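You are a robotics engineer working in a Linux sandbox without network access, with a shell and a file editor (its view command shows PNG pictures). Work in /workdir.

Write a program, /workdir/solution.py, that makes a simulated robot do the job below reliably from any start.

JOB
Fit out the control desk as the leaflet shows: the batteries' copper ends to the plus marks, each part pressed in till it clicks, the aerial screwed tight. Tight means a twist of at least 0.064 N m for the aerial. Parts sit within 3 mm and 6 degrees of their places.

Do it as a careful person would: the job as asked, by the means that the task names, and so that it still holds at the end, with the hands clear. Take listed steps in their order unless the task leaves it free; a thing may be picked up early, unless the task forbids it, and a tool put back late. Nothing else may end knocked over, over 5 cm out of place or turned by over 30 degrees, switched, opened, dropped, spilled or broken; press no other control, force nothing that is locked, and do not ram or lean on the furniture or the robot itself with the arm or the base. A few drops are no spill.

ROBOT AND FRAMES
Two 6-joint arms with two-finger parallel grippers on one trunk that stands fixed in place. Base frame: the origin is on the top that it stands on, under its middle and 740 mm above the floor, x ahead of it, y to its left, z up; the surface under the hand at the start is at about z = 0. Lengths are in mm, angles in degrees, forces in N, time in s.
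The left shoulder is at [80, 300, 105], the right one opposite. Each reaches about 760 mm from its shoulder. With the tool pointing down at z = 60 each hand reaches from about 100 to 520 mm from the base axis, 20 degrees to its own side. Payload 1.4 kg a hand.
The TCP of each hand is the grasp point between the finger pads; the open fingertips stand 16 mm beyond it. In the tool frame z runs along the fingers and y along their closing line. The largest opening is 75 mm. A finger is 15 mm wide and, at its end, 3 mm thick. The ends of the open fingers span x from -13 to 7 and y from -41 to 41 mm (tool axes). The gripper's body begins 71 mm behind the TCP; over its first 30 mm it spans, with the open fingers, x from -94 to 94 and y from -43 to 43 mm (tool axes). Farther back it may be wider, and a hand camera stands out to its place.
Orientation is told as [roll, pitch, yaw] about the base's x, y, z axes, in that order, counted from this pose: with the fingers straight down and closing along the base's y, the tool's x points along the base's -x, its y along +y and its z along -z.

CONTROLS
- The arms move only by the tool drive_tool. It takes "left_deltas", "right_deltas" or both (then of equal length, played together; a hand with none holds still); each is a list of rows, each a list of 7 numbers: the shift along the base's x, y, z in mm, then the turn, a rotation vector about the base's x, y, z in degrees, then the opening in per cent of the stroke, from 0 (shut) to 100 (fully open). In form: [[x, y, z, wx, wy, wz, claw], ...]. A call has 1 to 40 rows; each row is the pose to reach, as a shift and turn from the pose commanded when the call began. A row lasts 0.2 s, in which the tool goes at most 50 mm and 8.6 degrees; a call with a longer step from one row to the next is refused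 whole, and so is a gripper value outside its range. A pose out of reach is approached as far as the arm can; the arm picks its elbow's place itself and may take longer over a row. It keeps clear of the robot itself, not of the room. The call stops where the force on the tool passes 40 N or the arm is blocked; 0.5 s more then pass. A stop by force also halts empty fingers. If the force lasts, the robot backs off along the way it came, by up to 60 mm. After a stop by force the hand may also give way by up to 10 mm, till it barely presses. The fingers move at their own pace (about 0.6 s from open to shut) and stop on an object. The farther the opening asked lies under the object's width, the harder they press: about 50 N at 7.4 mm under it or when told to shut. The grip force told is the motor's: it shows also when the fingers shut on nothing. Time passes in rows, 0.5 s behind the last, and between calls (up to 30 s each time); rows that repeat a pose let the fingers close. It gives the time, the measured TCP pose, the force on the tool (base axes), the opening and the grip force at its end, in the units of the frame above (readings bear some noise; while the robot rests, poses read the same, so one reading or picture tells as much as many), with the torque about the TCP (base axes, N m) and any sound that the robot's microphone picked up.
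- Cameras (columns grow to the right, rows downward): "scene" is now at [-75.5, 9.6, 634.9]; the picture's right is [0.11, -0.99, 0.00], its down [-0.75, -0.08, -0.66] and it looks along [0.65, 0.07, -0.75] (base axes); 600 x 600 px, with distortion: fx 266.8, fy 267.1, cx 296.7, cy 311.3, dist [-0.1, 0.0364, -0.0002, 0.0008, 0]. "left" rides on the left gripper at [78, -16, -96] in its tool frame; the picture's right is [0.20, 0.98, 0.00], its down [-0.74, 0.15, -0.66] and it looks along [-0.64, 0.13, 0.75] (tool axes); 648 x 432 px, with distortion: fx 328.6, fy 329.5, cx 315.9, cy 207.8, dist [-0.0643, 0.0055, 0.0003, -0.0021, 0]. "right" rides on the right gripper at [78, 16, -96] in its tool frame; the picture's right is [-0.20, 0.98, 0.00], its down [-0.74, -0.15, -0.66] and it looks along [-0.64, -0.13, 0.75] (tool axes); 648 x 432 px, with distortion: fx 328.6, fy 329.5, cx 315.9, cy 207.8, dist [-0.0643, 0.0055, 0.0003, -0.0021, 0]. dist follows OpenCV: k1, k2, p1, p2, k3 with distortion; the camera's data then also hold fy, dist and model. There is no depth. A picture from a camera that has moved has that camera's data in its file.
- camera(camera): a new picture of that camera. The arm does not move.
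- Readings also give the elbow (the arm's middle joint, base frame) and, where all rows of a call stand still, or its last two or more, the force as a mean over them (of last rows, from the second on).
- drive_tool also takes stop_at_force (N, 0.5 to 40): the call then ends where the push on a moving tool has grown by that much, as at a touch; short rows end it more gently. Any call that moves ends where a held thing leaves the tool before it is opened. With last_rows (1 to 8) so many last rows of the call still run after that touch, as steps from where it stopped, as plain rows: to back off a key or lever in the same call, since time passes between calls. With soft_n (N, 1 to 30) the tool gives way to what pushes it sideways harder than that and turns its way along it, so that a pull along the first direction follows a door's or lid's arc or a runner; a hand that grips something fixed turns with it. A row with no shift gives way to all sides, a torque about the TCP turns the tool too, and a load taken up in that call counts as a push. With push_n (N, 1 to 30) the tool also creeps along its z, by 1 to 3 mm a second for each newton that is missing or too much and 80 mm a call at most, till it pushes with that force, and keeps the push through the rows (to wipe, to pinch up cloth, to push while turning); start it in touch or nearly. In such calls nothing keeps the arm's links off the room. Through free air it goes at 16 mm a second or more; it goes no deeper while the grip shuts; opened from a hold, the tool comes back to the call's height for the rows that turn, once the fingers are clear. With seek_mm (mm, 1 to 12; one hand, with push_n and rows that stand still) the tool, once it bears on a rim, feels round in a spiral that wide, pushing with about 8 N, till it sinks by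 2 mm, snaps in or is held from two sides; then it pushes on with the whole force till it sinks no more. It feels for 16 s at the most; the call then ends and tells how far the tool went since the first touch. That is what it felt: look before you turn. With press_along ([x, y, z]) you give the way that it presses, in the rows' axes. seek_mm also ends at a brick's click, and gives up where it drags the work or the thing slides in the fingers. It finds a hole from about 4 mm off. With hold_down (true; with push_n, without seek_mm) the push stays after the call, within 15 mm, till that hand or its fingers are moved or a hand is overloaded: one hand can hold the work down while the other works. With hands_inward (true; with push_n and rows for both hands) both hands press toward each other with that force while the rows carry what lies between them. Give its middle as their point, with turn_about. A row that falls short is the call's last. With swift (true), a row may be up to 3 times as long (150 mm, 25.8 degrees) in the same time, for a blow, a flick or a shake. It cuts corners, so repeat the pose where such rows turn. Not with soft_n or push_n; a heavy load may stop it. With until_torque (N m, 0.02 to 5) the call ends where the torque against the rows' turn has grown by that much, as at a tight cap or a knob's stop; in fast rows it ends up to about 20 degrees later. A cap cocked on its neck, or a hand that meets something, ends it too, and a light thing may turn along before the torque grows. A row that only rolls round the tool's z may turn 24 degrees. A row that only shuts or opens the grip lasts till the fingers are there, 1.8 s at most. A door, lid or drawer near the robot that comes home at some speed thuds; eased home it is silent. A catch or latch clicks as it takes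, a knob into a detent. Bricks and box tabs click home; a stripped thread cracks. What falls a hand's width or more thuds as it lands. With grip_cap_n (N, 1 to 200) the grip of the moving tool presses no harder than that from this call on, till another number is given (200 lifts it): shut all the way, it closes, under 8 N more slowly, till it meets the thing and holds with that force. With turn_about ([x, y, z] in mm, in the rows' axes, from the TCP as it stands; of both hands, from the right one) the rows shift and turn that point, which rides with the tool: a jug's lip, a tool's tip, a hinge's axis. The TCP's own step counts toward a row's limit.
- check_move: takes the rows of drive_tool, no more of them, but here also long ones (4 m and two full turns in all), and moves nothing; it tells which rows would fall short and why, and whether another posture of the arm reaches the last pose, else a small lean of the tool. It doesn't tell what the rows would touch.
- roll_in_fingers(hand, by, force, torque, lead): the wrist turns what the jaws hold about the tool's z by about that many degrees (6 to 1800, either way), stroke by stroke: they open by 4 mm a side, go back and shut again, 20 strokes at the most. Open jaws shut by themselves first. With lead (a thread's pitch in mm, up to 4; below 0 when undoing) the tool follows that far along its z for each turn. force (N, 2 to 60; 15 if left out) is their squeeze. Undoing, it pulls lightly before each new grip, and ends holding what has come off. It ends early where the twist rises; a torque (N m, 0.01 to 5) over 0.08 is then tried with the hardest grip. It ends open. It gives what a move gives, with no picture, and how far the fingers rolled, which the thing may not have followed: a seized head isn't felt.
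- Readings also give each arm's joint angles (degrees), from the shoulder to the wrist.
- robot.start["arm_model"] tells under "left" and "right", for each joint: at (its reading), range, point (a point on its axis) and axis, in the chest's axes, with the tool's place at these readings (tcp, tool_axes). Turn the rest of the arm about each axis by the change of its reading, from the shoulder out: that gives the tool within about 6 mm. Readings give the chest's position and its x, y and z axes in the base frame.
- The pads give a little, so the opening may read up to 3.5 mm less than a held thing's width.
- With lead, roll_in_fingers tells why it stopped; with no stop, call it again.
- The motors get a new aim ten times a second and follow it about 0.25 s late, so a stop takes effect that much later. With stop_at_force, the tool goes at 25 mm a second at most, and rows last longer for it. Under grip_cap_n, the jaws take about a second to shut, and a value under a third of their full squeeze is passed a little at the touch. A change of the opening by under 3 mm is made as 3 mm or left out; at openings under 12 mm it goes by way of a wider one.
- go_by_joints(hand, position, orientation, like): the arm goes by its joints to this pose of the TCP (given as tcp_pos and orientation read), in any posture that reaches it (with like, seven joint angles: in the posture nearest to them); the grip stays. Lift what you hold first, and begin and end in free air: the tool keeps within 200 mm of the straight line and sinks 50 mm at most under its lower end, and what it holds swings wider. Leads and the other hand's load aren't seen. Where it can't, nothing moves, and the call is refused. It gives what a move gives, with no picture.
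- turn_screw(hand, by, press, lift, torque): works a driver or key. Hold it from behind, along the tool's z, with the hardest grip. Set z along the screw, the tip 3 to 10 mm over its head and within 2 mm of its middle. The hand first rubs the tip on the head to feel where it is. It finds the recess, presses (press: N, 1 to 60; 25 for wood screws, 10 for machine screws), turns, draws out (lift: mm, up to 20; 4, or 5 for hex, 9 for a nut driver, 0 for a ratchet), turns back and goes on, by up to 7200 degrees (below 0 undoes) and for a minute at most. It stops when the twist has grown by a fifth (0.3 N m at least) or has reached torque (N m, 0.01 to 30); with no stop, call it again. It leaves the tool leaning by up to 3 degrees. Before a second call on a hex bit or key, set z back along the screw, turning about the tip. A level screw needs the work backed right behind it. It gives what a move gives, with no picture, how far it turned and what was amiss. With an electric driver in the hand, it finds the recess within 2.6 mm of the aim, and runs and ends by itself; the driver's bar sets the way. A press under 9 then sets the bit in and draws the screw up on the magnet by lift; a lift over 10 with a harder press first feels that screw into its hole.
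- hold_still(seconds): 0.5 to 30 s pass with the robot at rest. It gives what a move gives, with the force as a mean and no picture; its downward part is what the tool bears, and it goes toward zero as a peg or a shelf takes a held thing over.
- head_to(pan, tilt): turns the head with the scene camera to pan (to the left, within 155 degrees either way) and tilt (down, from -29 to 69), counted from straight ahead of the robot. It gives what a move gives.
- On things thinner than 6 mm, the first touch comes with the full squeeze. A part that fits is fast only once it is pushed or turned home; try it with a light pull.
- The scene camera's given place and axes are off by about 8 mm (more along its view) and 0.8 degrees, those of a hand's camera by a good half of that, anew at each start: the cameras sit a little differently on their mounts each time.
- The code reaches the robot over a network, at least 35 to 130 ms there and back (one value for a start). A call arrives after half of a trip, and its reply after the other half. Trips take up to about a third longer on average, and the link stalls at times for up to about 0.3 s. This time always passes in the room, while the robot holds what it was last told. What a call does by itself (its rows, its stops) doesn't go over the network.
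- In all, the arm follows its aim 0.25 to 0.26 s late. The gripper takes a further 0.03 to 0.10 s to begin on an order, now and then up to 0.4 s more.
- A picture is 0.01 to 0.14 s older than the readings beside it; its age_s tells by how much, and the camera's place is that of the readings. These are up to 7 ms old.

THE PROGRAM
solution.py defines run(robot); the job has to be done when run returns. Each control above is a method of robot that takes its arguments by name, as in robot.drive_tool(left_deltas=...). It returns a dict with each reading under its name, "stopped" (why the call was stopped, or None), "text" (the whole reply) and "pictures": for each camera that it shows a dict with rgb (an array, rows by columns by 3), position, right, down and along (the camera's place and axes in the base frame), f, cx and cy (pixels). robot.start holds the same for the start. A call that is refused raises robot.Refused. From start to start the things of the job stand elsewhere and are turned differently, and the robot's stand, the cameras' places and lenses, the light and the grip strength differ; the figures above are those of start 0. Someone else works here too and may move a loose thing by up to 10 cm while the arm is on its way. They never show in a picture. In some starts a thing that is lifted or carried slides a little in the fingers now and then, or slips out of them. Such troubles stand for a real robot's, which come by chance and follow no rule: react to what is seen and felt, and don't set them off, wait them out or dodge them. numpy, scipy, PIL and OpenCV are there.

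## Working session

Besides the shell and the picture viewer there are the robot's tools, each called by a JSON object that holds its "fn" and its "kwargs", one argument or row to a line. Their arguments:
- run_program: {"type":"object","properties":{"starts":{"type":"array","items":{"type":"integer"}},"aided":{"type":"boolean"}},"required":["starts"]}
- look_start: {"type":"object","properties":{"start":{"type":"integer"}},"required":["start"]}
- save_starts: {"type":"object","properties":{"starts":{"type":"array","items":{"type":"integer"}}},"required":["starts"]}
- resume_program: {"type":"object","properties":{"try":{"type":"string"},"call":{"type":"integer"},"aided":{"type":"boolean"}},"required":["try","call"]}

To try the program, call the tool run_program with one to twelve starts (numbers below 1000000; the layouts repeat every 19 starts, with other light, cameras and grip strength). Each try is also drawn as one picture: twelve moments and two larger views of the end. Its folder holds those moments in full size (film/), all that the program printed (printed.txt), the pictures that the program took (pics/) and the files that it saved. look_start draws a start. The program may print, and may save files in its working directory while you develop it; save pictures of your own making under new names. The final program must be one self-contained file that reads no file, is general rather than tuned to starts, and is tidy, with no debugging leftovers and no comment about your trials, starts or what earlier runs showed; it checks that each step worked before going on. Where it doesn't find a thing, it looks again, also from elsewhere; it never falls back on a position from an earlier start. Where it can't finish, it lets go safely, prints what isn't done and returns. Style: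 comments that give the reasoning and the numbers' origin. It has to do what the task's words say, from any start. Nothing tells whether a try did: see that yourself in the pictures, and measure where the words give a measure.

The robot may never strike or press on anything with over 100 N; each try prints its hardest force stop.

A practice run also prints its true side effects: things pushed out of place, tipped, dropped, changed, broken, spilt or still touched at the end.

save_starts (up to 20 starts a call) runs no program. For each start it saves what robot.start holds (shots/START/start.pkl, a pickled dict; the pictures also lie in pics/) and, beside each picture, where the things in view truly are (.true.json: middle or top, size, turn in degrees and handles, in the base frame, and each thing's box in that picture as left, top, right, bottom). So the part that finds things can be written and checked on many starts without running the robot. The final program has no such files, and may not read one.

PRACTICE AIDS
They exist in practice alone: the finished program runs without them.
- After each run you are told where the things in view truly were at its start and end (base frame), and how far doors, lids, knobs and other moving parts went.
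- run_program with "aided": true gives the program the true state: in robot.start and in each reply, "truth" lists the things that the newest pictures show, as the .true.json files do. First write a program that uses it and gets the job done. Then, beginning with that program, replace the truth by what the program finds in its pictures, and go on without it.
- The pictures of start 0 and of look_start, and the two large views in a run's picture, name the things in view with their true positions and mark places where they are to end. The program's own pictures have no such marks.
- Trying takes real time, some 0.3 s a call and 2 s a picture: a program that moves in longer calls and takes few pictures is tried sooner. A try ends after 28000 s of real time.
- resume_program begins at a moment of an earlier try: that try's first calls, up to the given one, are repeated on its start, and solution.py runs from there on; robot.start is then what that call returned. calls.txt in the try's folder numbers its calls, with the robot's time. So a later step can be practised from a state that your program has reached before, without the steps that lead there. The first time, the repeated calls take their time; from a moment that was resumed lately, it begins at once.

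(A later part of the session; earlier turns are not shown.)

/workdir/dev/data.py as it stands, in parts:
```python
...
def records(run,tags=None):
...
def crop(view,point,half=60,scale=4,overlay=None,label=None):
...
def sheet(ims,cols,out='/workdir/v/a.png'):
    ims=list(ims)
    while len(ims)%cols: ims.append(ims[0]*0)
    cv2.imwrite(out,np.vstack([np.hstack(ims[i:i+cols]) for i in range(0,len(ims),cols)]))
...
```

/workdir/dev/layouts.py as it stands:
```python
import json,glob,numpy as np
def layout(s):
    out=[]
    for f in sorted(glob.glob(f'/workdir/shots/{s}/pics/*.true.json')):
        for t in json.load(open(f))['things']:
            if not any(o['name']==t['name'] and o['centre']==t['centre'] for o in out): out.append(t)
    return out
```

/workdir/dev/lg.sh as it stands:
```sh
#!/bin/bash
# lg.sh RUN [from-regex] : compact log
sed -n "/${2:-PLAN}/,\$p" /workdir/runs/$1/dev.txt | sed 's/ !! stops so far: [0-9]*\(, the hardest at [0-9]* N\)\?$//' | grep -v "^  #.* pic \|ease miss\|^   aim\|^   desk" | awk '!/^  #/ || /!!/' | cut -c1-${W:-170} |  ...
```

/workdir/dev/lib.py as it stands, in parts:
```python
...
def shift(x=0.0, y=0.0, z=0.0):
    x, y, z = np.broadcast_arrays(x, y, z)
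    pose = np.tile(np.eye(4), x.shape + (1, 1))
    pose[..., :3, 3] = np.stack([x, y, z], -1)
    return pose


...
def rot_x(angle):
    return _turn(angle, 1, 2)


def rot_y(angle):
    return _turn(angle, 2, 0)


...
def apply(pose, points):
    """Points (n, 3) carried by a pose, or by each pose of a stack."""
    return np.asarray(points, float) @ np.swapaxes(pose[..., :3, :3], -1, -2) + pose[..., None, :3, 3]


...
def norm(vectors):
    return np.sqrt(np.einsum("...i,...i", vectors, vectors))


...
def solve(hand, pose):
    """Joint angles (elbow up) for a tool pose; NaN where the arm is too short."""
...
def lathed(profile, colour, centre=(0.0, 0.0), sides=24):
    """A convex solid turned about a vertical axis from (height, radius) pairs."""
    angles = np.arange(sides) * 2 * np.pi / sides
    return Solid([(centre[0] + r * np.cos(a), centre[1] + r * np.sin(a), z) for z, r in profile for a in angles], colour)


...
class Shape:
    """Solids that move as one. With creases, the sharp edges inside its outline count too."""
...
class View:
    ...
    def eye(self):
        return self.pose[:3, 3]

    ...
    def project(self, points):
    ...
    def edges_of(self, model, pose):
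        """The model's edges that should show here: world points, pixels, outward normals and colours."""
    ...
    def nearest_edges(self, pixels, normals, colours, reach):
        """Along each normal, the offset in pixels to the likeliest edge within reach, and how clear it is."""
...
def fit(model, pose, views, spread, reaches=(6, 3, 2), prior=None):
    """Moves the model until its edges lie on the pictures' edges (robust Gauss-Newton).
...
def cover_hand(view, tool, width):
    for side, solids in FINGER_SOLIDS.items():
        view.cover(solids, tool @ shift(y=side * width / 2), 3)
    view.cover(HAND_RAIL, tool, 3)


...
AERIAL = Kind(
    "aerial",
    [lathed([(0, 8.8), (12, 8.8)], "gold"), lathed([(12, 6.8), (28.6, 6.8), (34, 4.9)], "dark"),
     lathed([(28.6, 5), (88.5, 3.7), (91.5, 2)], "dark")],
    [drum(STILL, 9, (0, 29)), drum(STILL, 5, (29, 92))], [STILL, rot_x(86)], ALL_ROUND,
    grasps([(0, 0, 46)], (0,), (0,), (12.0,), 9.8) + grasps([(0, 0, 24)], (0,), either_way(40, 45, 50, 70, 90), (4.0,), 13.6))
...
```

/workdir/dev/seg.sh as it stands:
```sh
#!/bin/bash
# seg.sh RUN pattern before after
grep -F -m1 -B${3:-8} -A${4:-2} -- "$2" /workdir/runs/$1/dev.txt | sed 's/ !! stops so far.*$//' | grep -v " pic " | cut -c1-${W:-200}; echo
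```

{"fn": "run_program", "kwargs": {
  "starts": [19,20,22,23,27,31],
  "aided": true
}}

```text
start 19: the program ran to its end; ended at 1016 s after 742 calls; force stops 0; side effects: none; picture: runs/016_start19/film.png
truly, at the start (base frame, mm): control desk middle [324.0, 73.0, 35.0], turned -104.0 degrees; battery middle [202.0, 290.0, 16.0], turned -54.0 degrees; battery middle [256.0, 244.0, 16.0], turned 89.0 degrees; battery middle [302.0, 244.0, 16.0], turned -91.0 degrees; battery middle [453.0, 67.0, 16.0], turned -37.0 degrees; battery cover middle [401.0, -240.0, 20.0], turned 95.0 degrees; radio module middle [314.0, -232.0, 22.0], turned 74.0 degrees; trim knob middle [234.0, -121.0, 19.0], turned 106.0 degrees; arming plug middle [246.0, -191.0, 18.0], turned 28.0 degrees; joystick module middle [439.0, 241.0, 25.0], turned -14.0 degrees; joystick module middle [313.0, -109.0, 25.0], turned 133.0 degrees; aerial middle [352.0, 316.0, 55.0], turned -91.0 degrees; teal t-shirt middle [293.0, -461.0, 32.0], its own corners (two of the hem, then the upper outer ends) [[214.0, -465.0, 1.0], [286.0, -457.0, 1.0], [342.0, -559.0, 1.0], [238.0, -384.0, 1.0]], the middle of its top edge [377.0, -483.0, 5.0], 21% lying open; radio board middle [318.0, 38.0, 12.0], turned -91.0 degrees; duster middle [281.0, 564.0, 18.0], its own corners [[375.0, 616.0, 5.0], [372.0, 529.0, 10.0], [190.0, 557.0, 1.0], [243.0, 650.0, 1.0]], 25% lying open; control desk leaflet middle [602.0, 43.0, 133.0], turned -88.0 degrees
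truly, at the end (base frame, mm): control desk middle [322.0, 74.0, 35.0], turned -103.0 degrees; battery cover middle [304.0, 79.0, 52.0], turned 77.0 degrees; radio module middle [374.0, 95.0, 50.0], turned -103.0 degrees; trim knob middle [357.0, 31.0, 59.0], turned 63.0 degrees; arming plug middle [344.0, -21.0, 52.0], turned -117.0 degrees; joystick module middle [325.0, 165.0, 61.0], turned 166.0 degrees; joystick module middle [284.0, -8.0, 61.0], turned -103.0 degrees; aerial middle [385.0, 152.0, 99.0], turned 161.0 degrees; teal t-shirt middle [293.0, -461.0, 32.0], its own corners (two of the hem, then the upper outer ends) [[214.0, -465.0, 1.0], [286.0, -457.0, 1.0], [342.0, -559.0, 1.0], [238.0, -384.0, 1.0]], the middle of its top edge [377.0, -483.0, 5.0], 21% lying open; duster middle [281.0, 564.0, 18.0], its own corners [[375.0, 616.0, 5.0], [372.0, 529.0, 10.0], [190.0, 557.0, 1.0], [243.0, 650.0, 1.0]], 25% lying open
joystick module: the arm can't get that close to itself
aerial: a pose is out of reach
aerial: the fingers missed the aerial
aerial: the aerial isn't as it was last seen
aerial: no aerial is found that can be taken
aerial: no aerial is found that can be taken
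aerial: the aerial isn't as it was last seen
aerial: no aerial is found that can be taken
aerial: no aerial is found that can be taken
aerial: no aerial is found that can be taken
aerial: no aerial is found that can be taken
Not fitted: aerial
t 1015.7 cpu 160 pics 154

start 20: the program ran to its end; ended at 880 s after 656 calls; force stops 0; side effects: none; picture: runs/016_start20/film.png
truly, at the start (base frame, mm): control desk middle [262.0, 67.0, 35.0], turned 87.0 degrees; battery middle [172.0, 333.0, 16.0], turned -93.0 degrees; battery middle [205.0, 245.0, 16.0], turned 90.0 degrees; battery middle [387.0, 251.0, 16.0], turned 15.0 degrees; battery middle [406.0, 134.0, 16.0], turned -66.0 degrees; battery cover middle [417.0, -248.0, 20.0], turned 169.0 degrees; radio module middle [242.0, -221.0, 26.0], turned -75.0 degrees; trim knob middle [162.0, -164.0, 19.0], turned 93.0 degrees; arming plug middle [162.0, -210.0, 28.0], turned -90.0 degrees; joystick module middle [384.0, 18.0, 25.0], turned 129.0 degrees; joystick module middle [235.0, -145.0, 37.0], turned -102.0 degrees; aerial middle [300.0, 318.0, 55.0], turned -90.0 degrees; teal t-shirt middle [243.0, -461.0, 32.0], its own corners (two of the hem, then the upper outer ends) [[164.0, -465.0, 1.0], [236.0, -457.0, 1.0], [292.0, -559.0, 1.0], [188.0, -384.0, 1.0]], the middle of its top edge [327.0, -483.0, 5.0], 21% lying open; control desk leaflet middle [554.0, 44.0, 133.0], turned -91.0 degrees; radio board middle [270.0, 40.0, 12.0], turned -90.0 degrees; duster middle [231.0, 564.0, 18.0], its own corners [[325.0, 616.0, 5.0], [322.0, 529.0, 10.0], [140.0, 557.0, 1.0], [193.0, 650.0, 1.0]], 25% lying open
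truly, at the end (base frame, mm): control desk middle [261.0, -330.0, 37.0], turned 50.0 degrees; battery cover middle [275.0, -342.0, 54.0], turned -129.0 degrees; radio module middle [205.0, -325.0, 53.0], turned 51.0 degrees; trim knob middle [249.0, -276.0, 60.0], turned 142.0 degrees; arming plug middle [283.0, -234.0, 52.0], turned -158.0 degrees; joystick module middle [332.0, -273.0, 62.0], turned 50.0 degrees; joystick module middle [218.0, -410.0, 64.0], turned -130.0 degrees; aerial middle [170.0, -371.0, 102.0], turned 148.0 degrees; teal t-shirt middle [234.0, -467.0, 16.0], its own corners (two of the hem, then the upper outer ends) [[157.0, -468.0, 1.0], [238.0, -472.0, 1.0], [297.0, -563.0, 1.0], [185.0, -383.0, 1.0]], the middle of its top edge [333.0, -486.0, 5.0], 23% lying open; duster middle [231.0, 564.0, 18.0], its own corners [[325.0, 616.0, 5.0], [322.0, 529.0, 10.0], [140.0, 557.0, 1.0], [193.0, 650.0, 1.0]], 25% lying open
aerial: a pose is out of reach
aerial: stopped in row 4 (left hand): the held thing left the tool; the commanded pose is now the measured one
aerial: the aerial has slipped out of the fingers
aerial: the aerial isn't as it was last seen
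aerial: the fingers missed the aerial
Not fitted: aerial
t 879.6 cpu 142 pics 131

start 22: the program ran to its end; ended at 1138 s after 839 calls; force stops 1, the hardest at 42 N; side effects: none; picture: runs/016_start22/film.png
truly, at the start (base frame, mm): control desk middle [259.0, -52.0, 35.0], turned 17.0 degrees; battery middle [123.0, 172.0, 16.0], turned 41.0 degrees; battery middle [190.0, 145.0, 16.0], turned 34.0 degrees; battery middle [309.0, 145.0, 16.0], turned 179.0 degrees; battery middle [385.0, 110.0, 16.0], turned -43.0 degrees; battery cover middle [345.0, -232.0, 20.0], turned -87.0 degrees; radio module middle [263.0, -272.0, 22.0], turned -4.0 degrees; trim knob middle [165.0, -194.0, 19.0], turned 101.0 degrees; arming plug middle [162.0, -260.0, 28.0], turned -90.0 degrees; joystick module middle [387.0, 183.0, 25.0], turned 99.0 degrees; joystick module middle [226.0, -196.0, 25.0], turned 33.0 degrees; aerial middle [300.0, 268.0, 55.0], turned -90.0 degrees; control desk leaflet middle [536.0, 50.0, 133.0], turned -89.0 degrees; teal t-shirt middle [243.0, -511.0, 32.0], its own corners (two of the hem, then the upper outer ends) [[164.0, -515.0, 1.0], [236.0, -507.0, 1.0], [292.0, -609.0, 1.0], [188.0, -434.0, 1.0]], the middle of its top edge [327.0, -533.0, 5.0], 21% lying open; duster middle [231.0, 514.0, 18.0], its own corners [[325.0, 566.0, 5.0], [322.0, 479.0, 10.0], [140.0, 507.0, 1.0], [193.0, 600.0, 1.0]], 25% lying open; radio board middle [270.0, -10.0, 12.0], turned -90.0 degrees
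truly, at the end (base frame, mm): control desk middle [259.0, -51.0, 35.0], turned 16.0 degrees; battery cover middle [264.0, -69.0, 52.0], turned -163.0 degrees; radio module middle [215.0, -16.0, 50.0], turned 17.0 degrees; trim knob middle [279.0, 0.0, 59.0], turned 61.0 degrees; arming plug middle [331.0, 16.0, 52.0], turned -125.0 degrees; joystick module middle [178.0, -94.0, 61.0], turned 107.0 degrees; joystick module middle [349.0, -44.0, 63.0], turned -74.0 degrees; aerial middle [160.0, -35.0, 99.0], turned -40.0 degrees; teal t-shirt middle [243.0, -511.0, 32.0], its own corners (two of the hem, then the upper outer ends) [[164.0, -515.0, 1.0], [236.0, -507.0, 1.0], [292.0, -609.0, 1.0], [188.0, -434.0, 1.0]], the middle of its top edge [327.0, -533.0, 5.0], 21% lying open; duster middle [231.0, 514.0, 18.0], its own corners [[325.0, 566.0, 5.0], [322.0, 479.0, 10.0], [140.0, 507.0, 1.0], [193.0, 600.0, 1.0]], 25% lying open
battery: the arm can't get that close to itself
battery: the battery doesn't click home
aerial: row 1 steps farther than a row can; nothing moved
aerial: the aerial isn't as it was last seen
aerial: no aerial is found that can be taken
aerial: no aerial is found that can be taken
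aerial: no aerial is found that can be taken
aerial: no aerial is found that can be taken
aerial: no aerial is found that can be taken
aerial: the aerial isn't as it was last seen
aerial: stopped in row 2 (right hand): the force on the tool passed its limit at 42 N (the readings are from after the stop); the commanded pose is now the measured one
aerial: no aerial is found that can be taken
Not fitted: aerial
t 1137.6 cpu 169 pics 177

start 23: the program ran to its end; ended at 1175 s after 842 calls; force stops 0; side effects: none; picture: runs/016_start23/film.png
truly, at the start (base frame, mm): control desk middle [318.0, -34.0, 35.0], turned -100.0 degrees; battery middle [104.0, 148.0, 7.0], turned -78.0 degrees; battery middle [272.0, 308.0, 7.0], turned 154.0 degrees; battery middle [277.0, 149.0, 16.0], turned -76.0 degrees; battery middle [347.0, 145.0, 16.0], turned -90.0 degrees; battery cover middle [394.0, -378.0, 19.0], turned 82.0 degrees; radio module middle [257.0, -271.0, 22.0], turned -73.0 degrees; trim knob middle [308.0, -311.0, 19.0], turned -164.0 degrees; arming plug middle [212.0, -310.0, 28.0], turned -90.0 degrees; joystick module middle [415.0, 135.0, 37.0], turned -82.0 degrees; joystick module middle [308.0, -229.0, 25.0], turned 104.0 degrees; aerial middle [350.0, 218.0, 55.0], turned -90.0 degrees; duster middle [281.0, 464.0, 18.0], its own corners [[375.0, 516.0, 5.0], [372.0, 429.0, 10.0], [190.0, 457.0, 1.0], [243.0, 550.0, 1.0]], 25% lying open; radio board middle [320.0, -60.0, 12.0], turned -90.0 degrees; teal t-shirt middle [293.0, -561.0, 32.0], its own corners (two of the hem, then the upper outer ends) [[214.0, -565.0, 1.0], [286.0, -557.0, 1.0], [342.0, -659.0, 1.0], [238.0, -484.0, 1.0]], the middle of its top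 edge [377.0, -583.0, 5.0], 21% lying open; control desk leaflet middle [597.0, -45.0, 133.0], turned -92.0 degrees
truly, at the end (base frame, mm): control desk middle [298.0, -19.0, 35.0], turned -88.0 degrees; battery cover middle [280.0, -20.0, 52.0], turned -88.0 degrees; radio module middle [342.0, 15.0, 51.0], turned -88.0 degrees; trim knob middle [343.0, -51.0, 59.0], turned -6.0 degrees; arming plug middle [345.0, -106.0, 52.0], turned -94.0 degrees; joystick module middle [276.0, 69.0, 61.0], turned -88.0 degrees; joystick module middle [283.0, -109.0, 61.0], turned 2.0 degrees; aerial middle [338.0, 72.0, 99.0], turned 3.0 degrees; duster middle [281.0, 464.0, 18.0], its own corners [[375.0, 516.0, 5.0], [372.0, 429.0, 10.0], [190.0, 457.0, 1.0], [243.0, 550.0, 1.0]], 25% lying open; teal t-shirt middle [293.0, -561.0, 32.0], its own corners (two of the hem, then the upper outer ends) [[214.0, -565.0, 1.0], [286.0, -557.0, 1.0], [342.0, -659.0, 1.0], [238.0, -484.0, 1.0]], the middle of its top edge [377.0, -583.0, 5.0], 21% lying open
battery: the arm can't get that close to itself
arming plug: the arming plug doesn't click home
aerial: row 1 steps farther than a row can; nothing moved
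aerial: the aerial isn't as it was last seen
aerial: no aerial is found that can be taken
aerial: no aerial is found that can be taken
aerial: the aerial isn't as it was last seen
aerial: no aerial is found that can be taken
aerial: no aerial is found that can be taken
aerial: the aerial isn't as it was last seen
aerial: no aerial is found that can be taken
aerial: no aerial is found that can be taken
Not fitted: aerial
t 1174.6 cpu 173 pics 178

start 27: the program ran to its end; ended at 1198 s after 861 calls; force stops 0; side effects: none; picture: runs/016_start27/film.png
truly, at the start (base frame, mm): control desk middle [296.0, 1.0, 35.0], turned 8.0 degrees; battery middle [125.0, 175.0, 7.0], turned -50.0 degrees; battery middle [249.0, 333.0, 16.0], turned 136.0 degrees; battery middle [467.0, 215.0, 16.0], turned 74.0 degrees; battery middle [362.0, 179.0, 16.0], turned -4.0 degrees; battery cover middle [426.0, -253.0, 20.0], turned 173.0 degrees; radio module middle [260.0, -222.0, 22.0], turned 154.0 degrees; trim knob middle [212.0, -130.0, 19.0], turned -90.0 degrees; arming plug middle [212.0, -210.0, 28.0], turned -90.0 degrees; joystick module middle [427.0, 127.0, 25.0], turned 172.0 degrees; joystick module middle [285.0, -145.0, 37.0], turned -102.0 degrees; aerial middle [350.0, 318.0, 55.0], turned -90.0 degrees; teal t-shirt middle [293.0, -461.0, 32.0], its own corners (two of the hem, then the upper outer ends) [[214.0, -465.0, 1.0], [286.0, -457.0, 1.0], [342.0, -559.0, 1.0], [238.0, -384.0, 1.0]], the middle of its top edge [377.0, -483.0, 5.0], 21% lying open; radio board middle [320.0, 40.0, 12.0], turned -90.0 degrees; control desk leaflet middle [608.0, 82.0, 133.0], turned -92.0 degrees; duster middle [281.0, 564.0, 18.0],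 its own corners [[375.0, 616.0, 5.0], [372.0, 529.0, 10.0], [190.0, 557.0, 1.0], [243.0, 650.0, 1.0]], 25% lying open
truly, at the end (base frame, mm): control desk middle [361.0, 237.0, 37.0], turned -146.0 degrees; battery cover middle [351.0, 252.0, 54.0], turned 34.0 degrees; radio module middle [414.0, 217.0, 51.0], turned -146.0 degrees; trim knob middle [358.0, 181.0, 60.0], turned -173.0 degrees; arming plug middle [314.0, 151.0, 54.0], turned 163.0 degrees; joystick module middle [278.0, 202.0, 64.0], turned -55.0 degrees; joystick module middle [425.0, 302.0, 62.0], turned 124.0 degrees; aerial middle [461.0, 251.0, 96.0], turned 115.0 degrees; teal t-shirt middle [293.0, -461.0, 32.0], its own corners (two of the hem, then the upper outer ends) [[214.0, -465.0, 1.0], [286.0, -457.0, 1.0], [342.0, -559.0, 1.0], [238.0, -384.0, 1.0]], the middle of its top edge [377.0, -483.0, 5.0], 21% lying open; duster middle [281.0, 564.0, 18.0], its own corners [[375.0, 616.0, 5.0], [372.0, 529.0, 10.0], [190.0, 557.0, 1.0], [243.0, 650.0, 1.0]], 25% lying open
battery: the battery doesn't click home
aerial: the fingers missed the aerial
aerial: no aerial is found that can be taken
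aerial: the desk isn't where it was
aerial: the fingers missed the aerial
aerial: the arm fell short of a pose
aerial: no aerial is found that can be taken
aerial: no aerial is found that can be taken
aerial: no aerial is found that can be taken
aerial: the aerial isn't as it was last seen
Not fitted: aerial
t 1197.5 cpu 173 pics 181

start 31: the program ran to its end; ended at 884 s after 675 calls; force stops 0; side effects: none; picture: runs/016_start31/film.png
truly, at the start (base frame, mm): control desk middle [330.0, 40.0, 35.0], turned -90.0 degrees; battery middle [155.0, 249.0, 12.0], turned -172.0 degrees; battery middle [60.0, 103.0, 7.0], turned 160.0 degrees; battery middle [281.0, 217.0, 16.0], turned 121.0 degrees; battery middle [436.0, -12.0, 16.0], turned -162.0 degrees; battery cover middle [439.0, -260.0, 20.0], turned 15.0 degrees; radio module middle [292.0, -221.0, 26.0], turned -75.0 degrees; trim knob middle [212.0, -130.0, 19.0], turned -90.0 degrees; arming plug middle [212.0, -210.0, 28.0], turned -90.0 degrees; joystick module middle [349.0, 201.0, 25.0], turned -16.0 degrees; joystick module middle [290.0, -110.0, 25.0], turned 37.0 degrees; aerial middle [350.0, 318.0, 55.0], turned -90.0 degrees; teal t-shirt middle [293.0, -461.0, 32.0], its own corners (two of the hem, then the upper outer ends) [[214.0, -465.0, 1.0], [286.0, -457.0, 1.0], [342.0, -559.0, 1.0], [238.0, -384.0, 1.0]], the middle of its top edge [377.0, -483.0, 5.0], 21% lying open; control desk leaflet middle [592.0, 96.0, 133.0], turned -88.0 degrees; radio board middle [320.0, 40.0, 12.0], turned -90.0 degrees; duster middle [281.0, 564.0, 18.0], its own corners [[375.0, 616.0, 5.0], [372.0, 529.0, 10.0], [190.0, 557.0, 1.0], [243.0, 650.0, 1.0]], 25% lying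 open
truly, at the end (base frame, mm): control desk middle [330.0, 40.0, 35.0], turned -90.0 degrees; battery cover middle [312.0, 40.0, 52.0], turned 90.0 degrees; radio module middle [376.0, 71.0, 50.0], turned -90.0 degrees; trim knob middle [374.0, 6.0, 59.0], turned -119.0 degrees; arming plug middle [374.0, -48.0, 52.0], turned -49.0 degrees; joystick module middle [313.0, 129.0, 62.0], turned 180.0 degrees; joystick module middle [312.0, -49.0, 61.0], turned 0.0 degrees; aerial middle [375.0, 130.0, 96.0], turned -26.0 degrees; teal t-shirt middle [293.0, -461.0, 32.0], its own corners (two of the hem, then the upper outer ends) [[214.0, -465.0, 1.0], [286.0, -457.0, 1.0], [342.0, -559.0, 1.0], [238.0, -384.0, 1.0]], the middle of its top edge [377.0, -483.0, 5.0], 21% lying open; duster middle [281.0, 564.0, 18.0], its own corners [[375.0, 616.0, 5.0], [372.0, 529.0, 10.0], [190.0, 557.0, 1.0], [243.0, 650.0, 1.0]], 25% lying open
joystick module: the fingers met something on their way
The desk is fitted out.
t 884.1 cpu 121 pics 131
```

```bash
cd /workdir; for s in 19 20 27 31; do echo == $s; dev/lg.sh 016_start$s "PLAN aerial" | grep -v "load\|found\|doubt" | head -$((s==31?26:14)) | cut -c1-150; done; dev/seg.sh 016_start22 "steps farther" 3 0;  dev/seg.sh 016_start27 "fingers missed the aer" 7 0; grep -h SURVEY runs/016*/dev.txt
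```

```text
== 19
PLAN aerial [339.2 316.9  54.8] left 0 5.0 False
   hover aerial [337.6 316.7  54.9] moved [1.6 2.2] cost 0.37 score 0.62 rise 2.94
SETBACK a pose is out of reach
   down [-2.3 -2.2  4.4 -0.2 -0.4  0.3]
PLAN aerial [174.1 114.   54.9] left 0 5.06 False
   hover aerial [175.3 113.9  54.9] moved [1.2 1.1] cost 0.26 score 0.65 rise 3.58
   touch [-2.6  2.3 10.6 -0.2 -1.1  0. ] of 8 z 108.49
   touch [-2.3  0.3 10.7  0.3  0.1  0.2] of 8 z 108.8
   touch [-1.9  0.  10.4  0.4  0.1 -0.2] of 8 z 108.63
   touch [ 0.9  0.7  5.9  8.1 -5.4 -0.1] of 8 z 103.95
   stroke 159.54 0.0 M [ 0. 60. 40.] F [1.  0.6 2.3] ['heard: snap']
SETBACK the fingers missed the aerial
PLAN aerial [393.8 260.9  21.3] left 5 78.49 True
SETBACK the aerial isn't as it was last seen
== 20
PLAN aerial [298.9 316.   54.9] left 0 8.99 False
   hover aerial [297.5 318.6  55. ] moved [3.  3.5] cost 0.57 score 0.94 rise 1.88
SETBACK a pose is out of reach
   down [ 1.4  0.7  3.3  0.1 -0.2  0.1]
PLAN aerial [348.7 264.9  20. ] left 10 143.94 True
   hover aerial [349.1 266.8  19.6] moved [1.8 0.7] cost 0.45 score 0.68 rise -2.89
  #490 drive l 16r [-144.2 -364.4    5.9  -12.7  -18.9  -49.7    0. ] t 642.5 [320.1 229.8 143.3] [  0.2  -4.3 -15.4] [ 1.4 -0.9  0.8] 0.0 !! stopped 
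SETBACK stopped in row 4 (left hand): the held thing left the tool; the commanded pose is now the measured one
SETBACK the aerial has slipped out of the fingers
PLAN aerial [298.3 271.7  20.8] left 10 146.69 True
   hover aerial [303.8 273.6  17.2] moved [6.4 5.8] cost 10.39 score 0.83 rise -5.57
   down [-2.7 -0.8  5.6 -0.3  0.1 -0.2]
PLAN aerial [ 209.2 -126.    21. ] right 5 78.75 True
   hover aerial [ 206.3 -122.3   20.1] moved [4.8 1.9] cost 6.43 score 0.66 rise -6.0
== 27
PLAN aerial [328.2 326.   54.9] left 0 0.97 False
   hover aerial [325.8 326.9  54.8] moved [2.6 2.9] cost 0.42 score 0.95 rise 2.73
   touch [-1.6  1.8 10.3 -0.7 -0.2 -0.1] of 8 z 111.03
   touch [ 1.3  0.8  3.1  2.2 -6.5  0.2] of 8 z 106.61
SETBACK the fingers missed the aerial
PLAN aerial [315.3 201.3  21. ] left 5 80.48 True
   hover aerial [309.  200.8  21. ] moved [6.5 1.1] cost 11.88 score 0.82 rise 2.0
   down [ 1.4  2.8  0.5 -0.6 -0.8 -0.1]
PLAN aerial [288.1 256.1  54.8] left 0 0.92 False
   hover aerial [285.3 259.1  54.8] moved [4.1 1.2] cost 0.24 score 0.77 rise 2.62
SETBACK the desk isn't where it was
scene again [302.3  42.5 -15.8] 0.54
   down [ 1.7  1.9  2.3 -0.  -1.1 -0.4]
PLAN aerial [277.3 259.6  54.9] left 0 0.18 False
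== 31
PLAN aerial [339.7 322.7  54.9] left 0 5.21 False
   hover aerial [336.3 323.3  54.8] moved [3.4 6. ] cost 0.76 score 0.97 rise 2.79
   touch [-3.5  0.4 10.   0.2  0.1  0.1] of 8 z 110.55
   touch [-0.  -0.2  5.6  0.3 -0.2  0.1] of 8 z 105.97
   stroke 159.09 0.0 M [ 30. 150.  10.] F [ 1.8 -1.5  1.4] ['heard: snap']
   stroke 158.81 159.09 M [20. 50. 40.] F [1.2 0.6 1.3] ['heard: snap']
   stroke 159.03 317.9 M [ 10. -10.  60.] F [ 1.1 -0.7  0.8] ['heard: snap']
   stroke 158.49 476.93 M [-50.   0.   0.] F [-2.3  4.3  0.6] ['heard: snap']
   stroke 158.81 635.43 M [ 40. -70.  40.] F [-0.8  3.2  0.3] ['heard: snap']
   stroke 158.55 794.24 M [  0. -30.  10.] F [1.2 0.3 0.6] ['heard: snap']
   stroke 158.23 952.79 M [-10.  30.  90.] F [0.1 0.3 2.2] ['heard: snap']
  #662 drive l 21r [  -4.5    0.5   -1.7    8.7   -3.2 -159.7    0. ] until_torque=0.09 t 865.8 [369.2 119.7 102.1] [-0.8 -1.3 18.4] [ 1.7 -0.7  1.6] 
   stroke 37.08 1111.02 M [  0.  40. -60.] F [ 1.7 -0.7  1.6] ['heard: snap']
  #667 drive l 21r [  -4.5    0.5   -1.7    8.8   -3.1 -159.7    0. ] until_torque=0.09 t 872.4 [371.2 120.1 101.8] [-2.4 -2.1 26.2] [ 1.9 -1.1  1.7] 
   stroke 29.38 1148.1 M [  80.  100. -110.] F [ 1.9 -1.1  1.7] ['heard: snap']
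  #672 drive l 21r [  -4.5    0.5   -1.7    8.8   -3.2 -159.7    0. ] until_torque=0.09 t 878.8 [372.  120.5 102.2] [-2.8 -2.3 27. ] [ 2.4 -1.4  1.6] 
   stroke 28.5 1177.48 M [  60.    0. -100.] F [ 2.4 -1.4  1.6] ['heard: snap']
  #720 drive l 4r [-0.9 -9.  10.  -2.9  0.4 -0.   0. ] t 895.2 [159.3 -37.1 108.4] [-0.2  5.7 43. ] [ 0.9 -0.2  1.1] 8.7
  #721 drive l 1r [-1.5 -0.2  0.7  0.1  0.3 -0.1  0. ] t 896.0 [159.  -37.2 108.5] [-0.2  5.7 43. ] [-0.2  0.6 -1.5] 8.7
  #722 drive l 1r [ 0.   0.   0.   0.   0.   0.  26.4] t 897.0 [158.9 -37.2 108.5] [-0.2  5.7 43. ] [-0.7  1.1 -0.2] 19.5
SETBACK row 1 steps farther than a row can; nothing moved

   load [-4.7  0.   2.2 -0.  -7.2  0. ] support 0.68 w 8.4
   touch [ 1.3  0.8  3.1  2.2 -6.5  0.2] of 8 z 106.61
  #633 drive l 4r [-0.5 -7.4  8.7 -2.5  0.3  0.   0. ] t 781.1 [188.8  11.3 113.8] [-6.7  2.7 15.5] [-0.6 -0.5  1.2] 8.4
  #634 drive l 1r [-2.7  1.5  0.8 -0.2  0.1 -0.3  0. ] t 781.9 [187.9  10.8 114. ] [-6.8  2.7 15.5] [ 2.7 -2.1  1.7] 8.4
  #635 drive l 1r [ 0.   0.   0.   0.   0.   0.  26.4] t 782.9 [187.9  11.8 112.7] [-6.8  2.7 15.6] [ 0.6 -0.7  1. ] 19.5
  #636 drive l 2r [-0.3 -0.6 -4.6  1.5 -2.9  0.1 26.4] t 784.0 [186.5  12.6 106. ] [-5.6 -0.3 15.4] [-0.3  1.3 -1.6] 19.5
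  #637 drive l 1r [0. 0. 0. 0. 0. 0. 0.] grip_cap_n=26.0 t 785.2 [187.6  10.5 106. ] [-6.2 -0.4 15.4] [ 0.2  0.8 -0.4] 12.9
SETBACK the fingers missed the aerial

SURVEY [3.8 3.1 3.6 3.3] [np.int64(0), np.int64(0), np.int64(0), np.int64(0), np.int64(0), np.int64(0), np.int64(0)]
SURVEY [3.  3.2 3.2 3.2] [np.int64(0), np.int64(0), np.int64(0), np.int64(0), np.int64(0), np.int64(0), np.int64(0)]
SURVEY [3.1 3.3 3.4 3.5] [np.int64(0), np.int64(0), np.int64(0), np.int64(0), np.int64(0), np.int64(0), np.int64(0)]
SURVEY [3.4 3.8 3.5 3. ] [np.int64(0), np.int64(0), np.int64(0), np.int64(0), np.int64(0), np.int64(0), np.int64(0)]
SURVEY [3.8 3.8 3.3 3.6] [np.int64(0), np.int64(0), np.int64(0), np.int64(0), np.int64(0), np.int64(0), np.int64(0)]
SURVEY [3.3 3.9 3.4 2.7] [np.int64(0), np.int64(0), np.int64(0), np.int64(0), np.int64(0), np.int64(0), np.int64(0)]
```

```bash
cd /workdir; W=150 dev/seg.sh 016_start20 "a pose is out of reach" 3 20; grep -n "pic " runs/016_start20/dev.txt | awk -F'[ #]+' '$2>=455 && $2<=485' | head; cat dev/pv.py; grep -i -m3 -A3 "moving parts\|went" runs/016_start31/printed.txt | head; ls runs/016_start31
```

```text
  #465 drive l 5r [-1.  -0.  34.1 -0.1  0.2 -0.2  0. ] t 613.4 [295.6 318.1  89.9] [ 1.2 -0.2  3.6] [-1.   0.3 -2.5] 8.5
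   load [-1.4 -0.1  1.3  0.3 -3.8  0.2] support 0.48 w 8.5
SETBACK a pose is out of reach
  #467 drive l 1r [-0.7  0.5 -5.7 -0.   0.1  0.1  0. ] t 615.0 [295.9 317.5  87.7] [ 1.2 -0.3  3.5] [1.  1.  2.1] 8.5
  #468 drive l 5r [ 0.2 -0.6 32.8  0.  -0.1 -0.1  0. ] t 616.7 [295.6 317.4 118.1] [1.2 0.2 3.5] [ 0.3  0.1 -1.3] 8.5
  #469 drive r 1r [-1.3 -0.4 -3.  -0.4  0.4  0.3 53.1] t 617.5 [ 281.1 -404.2  405.6] [ -1.  -59.6 -23.7] [ 0.  -0.9 -0.1] 40.1
  #470 drive l 3r [ -3.6 -47.3 -27.6  -0.5   4.5 -17.3   0. ] t 618.8 [292.1 270.6  94.4] [  0.5   4.1 -13.6] [-0.1 -0.1  1.4] 8.5
   load [0. 0. 0. 0. 0. 0.] support 0.48 w 8.5
  #472 drive l 4r [  0.1  -0.  -27.   -0.   -0.   -0.    0. ] t 620.9 [292.9 271.   68.3] [  0.5   4.  -13.5] [ 1.6 -0.8  1.2] 8.5
  #473 drive l 1r [ 0.  0. -3.  0.  0.  0.  0.] t 621.7 [293.  270.4  65.4] [  0.5   3.9 -13.7] [0.6 0.  0.3] 8.5
  #474 drive l 1r [ 0.  0. -3.  0.  0.  0.  0.] t 622.5 [293.4 271.3  63.5] [  0.5   4.  -13.6] [0.6 0.3 2.9] 8.5
  #475 drive l 1r [ 0.  0. -3.  0.  0.  0.  0.] t 623.3 [293.5 270.8  63.4] [  0.5   3.9 -13.7] [ 2.  -0.2  6. ] 8.5
   down [ 1.4  0.7  3.3  0.1 -0.2  0.1]
  #476 drive l 1r [ 1.2  0.6  4.3  0.1 -0.2  0.1  0. ] t 624.1 [292.7 271.7  64. ] [  0.5   4.1 -13.6] [ 3.4 -0.6  0.5] 8.5
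  #477 drive l 1r [ 0.  0.  0.  0.  0.  0. 24.] t 625.1 [293.5 271.8  64.5] [  0.7   4.  -13.7] [ 1.3 -0.3  0.7] 18.5
  #478 drive l 4r [27.9 -7.2 13.2  0.  -0.  -0.  24. ] t 626.5 [321.3 265.7  75.7] [  0.7   3.7 -13.8] [-1.9 -0.2 -0.9] 18.5
    doubt aerial [292.5 271.4  54.8] 0.01 0.13
    found aerial [348.7 264.9  17.3] up [0.  1.  0.1] 0.68 []
PLAN aerial [348.7 264.9  20. ] left 10 143.94 True
  #480 drive l 2r [ 2.8  5.6  0.1 -1.8 -6.3  4.6 28.8] t 631.4 [323.3 270.   76.4] [ 0.1 -2.3 -9.3] [-0.2  0.2  1.2] 21.4

695:  #456 pic 93 left
700:  #458 pic 94 left
710:  #466 pic 95 left
717:  #471 pic 96 left
727:  #479 pic 97 left
732:  #481 pic 98 left
# pv.py RUN:n,n,n RUN:n ... -> v/a.png montage of program pictures by number
from data import *
ims=[]
for a in sys.argv[1:]:
    run,ns=a.split(':');F=picfiles(run)
    for n in ns.split(','):
        im=cv2.imread(F[int(n)-1])
        im=im[::-1,::-1].copy() if im.shape[0]!=im.shape[1] else cv2.resize(im,(648,648))[150:582].copy()
        cv2.putText(im,f'{run} {n}',(4,16),0,0.55,(0,255,255),2);ims.append(im)
sheet(ims,3 if len(ims)>4 else 2)
calls.txt
dev.txt
film
film.png
keep.pkl
pics
printed.txt
solution.py
```

```bash
cd /workdir/dev; python3 pv.py 016_start20:94,95,96,97
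```

```text
(no output)
```

View /workdir/v/a.png

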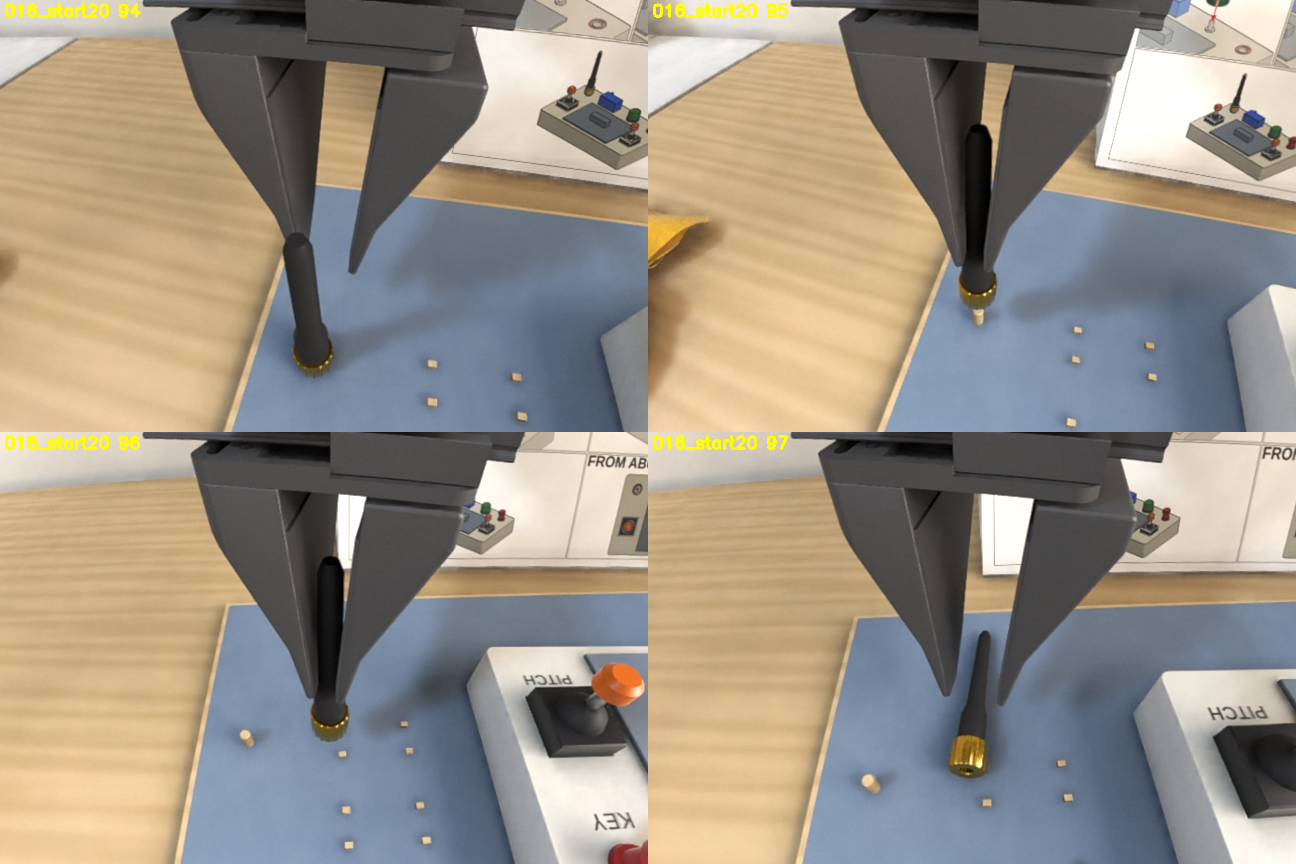

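```bash
cd /workdir/dev; cat shapefit.py | head -50; cat > t29.py <<'EOF'
from data import *
ims=[]
for run in sys.argv[1:]:
  for tag,k in records(run,('hover','load')):
    if k['kind']=='aerial' and abs(k['pose'][2,2])<0.7:
        v=k['view'];p=k['pose'];_,px,_,_=v.edges_of(AERIAL.shape,p)
        ims.append(crop(v,apply(p,[(0,0,35)])[0],100,2,[(px,(0,0,255))],f'{run} {v.n} {tag}'))
print(len(ims));sheet(ims[:8],4)
EOF
python3 t29.py 016_start20
```

```text
from data import *
import lib
from layouts import *
A='any'
def along_x(s): return Solid(apply(rot_y(90),s.corners),s.colour)
M={
'battery':(dict(r=7,end=23.6,cu=8.),lambda p:Shape([along_x(lathed([(-25,p['r']-.5),(-24.5,p['r']),(p['cu'],p['r'])],'dark')),along_x(lathed([(p['cu'],p['r']),(p['end']-.5,p['r']),(p['end'],p['r']-.5)],'copper'))]),(0,0,0)),
'radio module':(dict(x=21.5,y=10.6,h=34,c=1.7,r0=-16,r1=-10,ry=15),lambda p:Shape([chamfered((-p['x'],p['x']),(-p['y'],p['y']),(0,p['h']),p['c'],'blue'),chamfered((p['r0'],p['r1']),(5,p['ry']),(0,p['h']),p['c'],'blue')]),(0,2.2,17)),
'trim knob':(dict(r=13,h=2.5,b=11.8,t=10.6,H=19,tz=17.5),lambda p:Shape([lathed([(0,p['r']),(p['h'],p['r']),(p['h']+1.5,p['b'])],'green'),lathed([(3,p['b']),(p['tz'],p['b']),(p['H'],p['t'])],'green')]),(0,0,9.5)),
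'arming plug':(dict(pr=4,z1=14,fr=8,z2=17,wr=6.3,z3=30,hr=9,z4=34.5,tr=7.7),lambda p:Shape([lathed([(0,p['pr']-1),(1,p['pr']),(p['z1'],p['pr'])],'gold'),lathed([(p['z1'],p['fr']),(p['z2'],p['fr']),(p['z2']+1.5,p['wr'])],'red'),lathed([(p['z2'],p['wr']),(p['z3'],p['wr'])],'red'),lathed([(p['z3']-2,p['wr']),(p['z3'],p['hr']),(p['z4'],p['hr']),(36,p['tr'])],'red')]),(0,0,18)),
'joystick module':(dict(w=15.5,h=26,c=1.7,cr=8,z1=46,z2=53,tr=5.3,H=56),lambda p:Shape([chamfered((-p['w'],p['w']),(-p['w'],p['w']),(0,p['h']),p['c'],'dark'),lathed([(p['h'],11),(p['h']+4,8.3),(p['h']+6.5,3.5)],'dark'),lathed([(p['z1']-2,4),(p['z1'],p['cr']),(p['z2'],p['cr']),(p['H'],p['tr'])],'orange')]),(0,0,28)),
'aerial':(dict(nr=9,nh=12,cr=7,ch=25,r1=5,r2=4,H=92),lambda p:Shape([lathed([(0,p['nr']),(p['nh'],p['nr'])],'gold'),lathed([(p['nh'],p['cr']),(p['ch'],p['cr']),(p['ch']+6,p['r1'])],'dark'),lathed([(p['ch'],p['r1']),(p['H']-3,p['r2']),(p['H'],2)],'dark')]),(0,0,46)),
'battery cover':(dict(x=62,y=42,z0=6,z1=9,hx=22,hy=6.5,H=22),lambda p:Shape([block((-p['x'],p['x']),(-p['y'],p['y']),(p['z0'],p['z1']),'slate'),block((-p['hx'],p['hx']),(-p['hy'],p['hy']),(p['z1'],p['H']),'slate')],True),(0,0,11)),
}
lib.edge_likeness=lambda *a:1.0
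def truth_poses(t):
    P=shift(*t['centre'])@rot_z(t['yaw']);c=shift(*-np.array(M[t['name']][2]))
    if t['name']=='battery': return [P,P@rot_z(180)]
    if t['tilt']==90: return [P@rot_z(a)@rot_x(90)@c for a in(0,90,180,270)]
    return [P@rot_z(a)@c for a in(0,180)]
def groups():
    G=[]
    for run in('008_start6','008_start7','008_start18','008_start13'):
        g={}
        for tag,k in records(run,['part']):
            g.setdefault(k['thing']['name'],(run,k['thing'],[]))[2].append(k['view'])
        G+=g.values()
    return G
def locate(model,t,views):
    best=None
    st=np.stack(grid(np.arange(-14,14.1,2),np.arange(-14,14.1,2),[-2,1]),1)
    for P in truth_poses(t):
        sc=0
        for v in views:
            pts,_,n,_=v.edges_of(model,P)
            if len(pts): sc=sc+edge_scores(v,v.project(pts+st[:,None]),n,2.0)
        if np.ndim(sc)==0: continue
        f=fit(model,shift(*st[np.argmax(sc)])@P,views,[5,5,3,2,2,5],(8,6,4,3))
        if best is None or f.count>best.count: best=f
    return best
if __name__=='__main__':
    G=groups();out=[]
    for name in sys.argv[1:]:
        p,make,_=M[name];p={k:float(v) for k,v in p.items()};p0=dict(p);model=make(p)
        sets=[]
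        for run,t,views in G:
            if t['name']!=name: continue
            f=locate(model,t,views)
            if f and f.share>0.25: sets.append([run,t,views,f.pose,[f.pose]*len(views)])
        for it in range(5):
17
```

View /workdir/v/a.png

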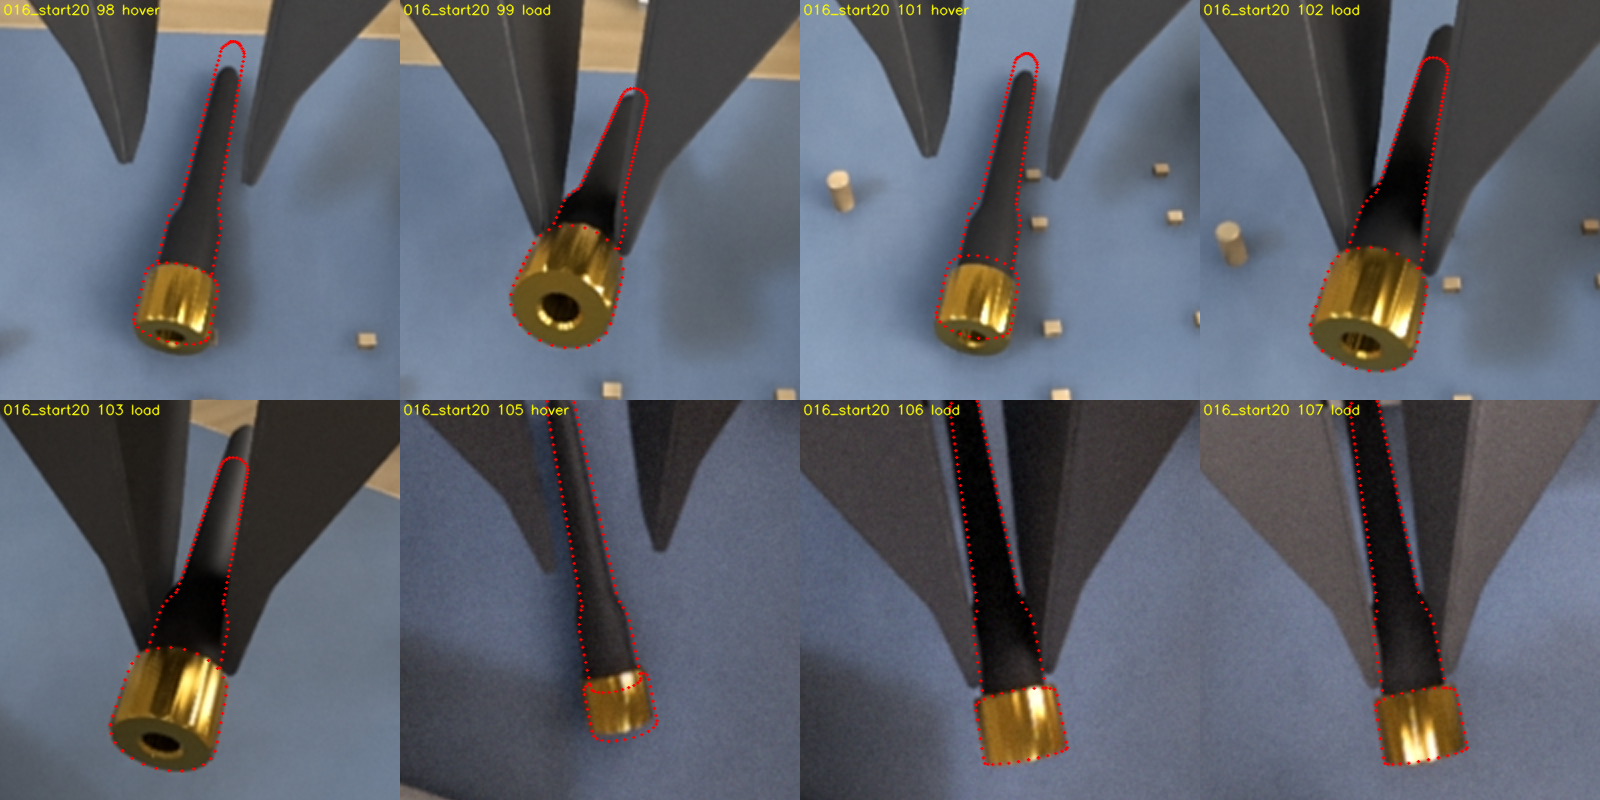

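```bash
cd /workdir/dev; cat > t30.py <<'EOF'
from data import *
import lib
def make(p): return Shape([lathed([(0,p['nr']-p['nc']),(p['nc'],p['nr']),(p['nh'],p['nr'])],'gold'),lathed([(p['nh'],p['c0']),(p['ch'],p['cr']),(p['th'],p['r1'])],'dark'),lathed([(p['ch'],p['r1']),(p['H0'],p['r2']),(92,p['r3'])],'dark')])
p=dict(nr=8.9,nc=0.3,nh=16.,c0=6.9,cr=6.8,ch=31.,th=37.,r1=5.,r2=3.8,H0=88.5,r3=2.)
S=[]
for run in('016_start20','016_start27','016_start31','016_start19'):
  for tag,k in records(run,('hover','load')):
    if k['kind']=='aerial':
        v=k['view'];cover_hand(v,k['tool'],k['width']);S.append([run,tag,v,k['pose']])
lying=[s for s in S if abs(s[3][2,2])<0.7];up=[s for s in S if abs(s[3][2,2])>=0.7]
S=lying[:22]+up[::max(1,len(up)//14)]
m=make(p)
for s in S:
    fs=[fit(m,s[3]@shift(z=dz)@shift(z=20)@rot_x(a)@rot_y(b)@shift(z=-20),[s[2]],[5,5,5,8,8,8],(8,5,3,2)) for dz in(0,-3) for a,b in((0,0),(8,0),(-8,0),(0,8),(0,-8))]
    f=max(fs,key=lambda f:f.count);s[3]=f.pose;s.append(f.share)
print([round(s[4],2) for s in S]);S=[s for s in S if s[4]>0.6]
names=list(p)
for it in range(6):
    m=make(p);ms=[make({**p,n:p[n]+0.05}) for n in names];A=np.eye(len(names))*0.3;b=np.zeros(len(names))
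    for s in S:
        v=s[2];s[3]=fit(m,s[3],[v],[5,5,5,8,8,8],(3,2)).pose
        pts,px,n,c=v.edges_of(m,s[3]);f,cl=v.nearest_edges(px,n,c,3);w=cl/(1+(f/0.8)**2)**2
        sl=np.stack([np.sum((v.project(pts+0.1*a)-px)*n,1)/0.1 for a in np.eye(3)],1);J=np.c_[sl,np.radians(np.cross(pts-s[3][:3,3],sl))]
        G=[]
        for mm in ms:
            _,p2,_,_=v.edges_of(mm,s[3]);j=norm(px[:,None]-p2).argmin(1);d=np.sum((p2[j]-px)*n,1)/0.05;G.append(np.where(abs(d)<8,d,0))
        G=np.array(G).T;Z=np.c_[G,J];H=Z.T@(Z*w[:,None]);g=Z.T@(w*f);k=len(names);Hi=np.linalg.inv(H[k:,k:]+np.eye(6)*0.03)
        A+=H[:k,:k]-H[:k,k:]@Hi@H[k:,:k];b+=g[:k]-H[:k,k:]@Hi@g[k:]
    st=np.linalg.solve(A,b)
    for n,d in zip(names,st): p[n]+=float(np.clip(d,-1,1))
    p['nc']=max(p['nc'],0.1)
    print({n:round(x,2) for n,x in p.items()})
print(np.sqrt(np.diag(np.linalg.inv(A))).round(2).tolist())
m=make(p);ims=[]
for s in S[::max(1,len(S)//8)][:8]:
    v=s[2];_,px,_,_=v.edges_of(m,s[3]);ims.append(crop(v,apply(s[3],[(0,0,35)])[0],100,2,[(px,(0,0,255))],f'{s[0]} {v.n} {s[1]}'))
sheet(ims,4)
EOF
python3 t30.py
```

```text
[np.float64(0.83), np.float64(0.9), np.float64(0.8), np.float64(0.85), np.float64(0.9), np.float64(0.84), np.float64(0.82), np.float64(0.78), np.float64(0.71), np.float64(0.91), np.float64(0.92), np.float64(0.84), np.float64(0.8), np.float64(0.85), np.float64(0.84), np.float64(0.78), np.float64(0.71), np.float64(0.83), np.float64(0.76), np.float64(0.0), np.float64(0.62), np.float64(0.67), np.float64(0.8), np.float64(0.81), np.float64(0.65), np.float64(0.8), np.float64(0.78), np.float64(0.65), np.float64(0.76), np.float64(0.74), np.float64(0.64), np.float64(0.79), np.float64(0.82), np.float64(0.79), np.float64(0.76), np.float64(0.76), np.float64(0.71), np.float64(0.02)]
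{'nr': 8.92, 'nc': 0.51, 'nh': 15.81, 'c0': 6.98, 'cr': 6.89, 'ch': 30.87, 'th': 37.15, 'r1': 5.06, 'r2': 3.84, 'H0': 88.33, 'r3': 2.09}
{'nr': 8.94, 'nc': 0.62, 'nh': 15.65, 'c0': 7.04, 'cr': 6.93, 'ch': 30.94, 'th': 37.24, 'r1': 5.08, 'r2': 3.87, 'H0': 88.23, 'r3': 2.15}
{'nr': 8.95, 'nc': 0.71, 'nh': 15.45, 'c0': 7.08, 'cr': 6.96, 'ch': 31.06, 'th': 37.25, 'r1': 5.1, 'r2': 3.9, 'H0': 88.16, 'r3': 2.19}
{'nr': 8.97, 'nc': 0.78, 'nh': 15.25, 'c0': 7.1, 'cr': 7.0, 'ch': 31.21, 'th': 37.31, 'r1': 5.12, 'r2': 3.93, 'H0': 88.08, 'r3': 2.19}
{'nr': 8.97, 'nc': 0.81, 'nh': 15.03, 'c0': 7.12, 'cr': 7.02, 'ch': 31.13, 'th': 37.27, 'r1': 5.13, 'r2': 3.94, 'H0': 88.1, 'r3': 2.23}
{'nr': 8.99, 'nc': 0.85, 'nh': 14.85, 'c0': 7.14, 'cr': 7.01, 'ch': 31.09, 'th': 37.22, 'r1': 5.13, 'r2': 3.94, 'H0': 88.1, 'r3': 2.26}
[0.05, 0.17, 0.13, 0.07, 0.08, 0.54, 0.35, 0.05, 0.05, 0.38, 0.2]
```

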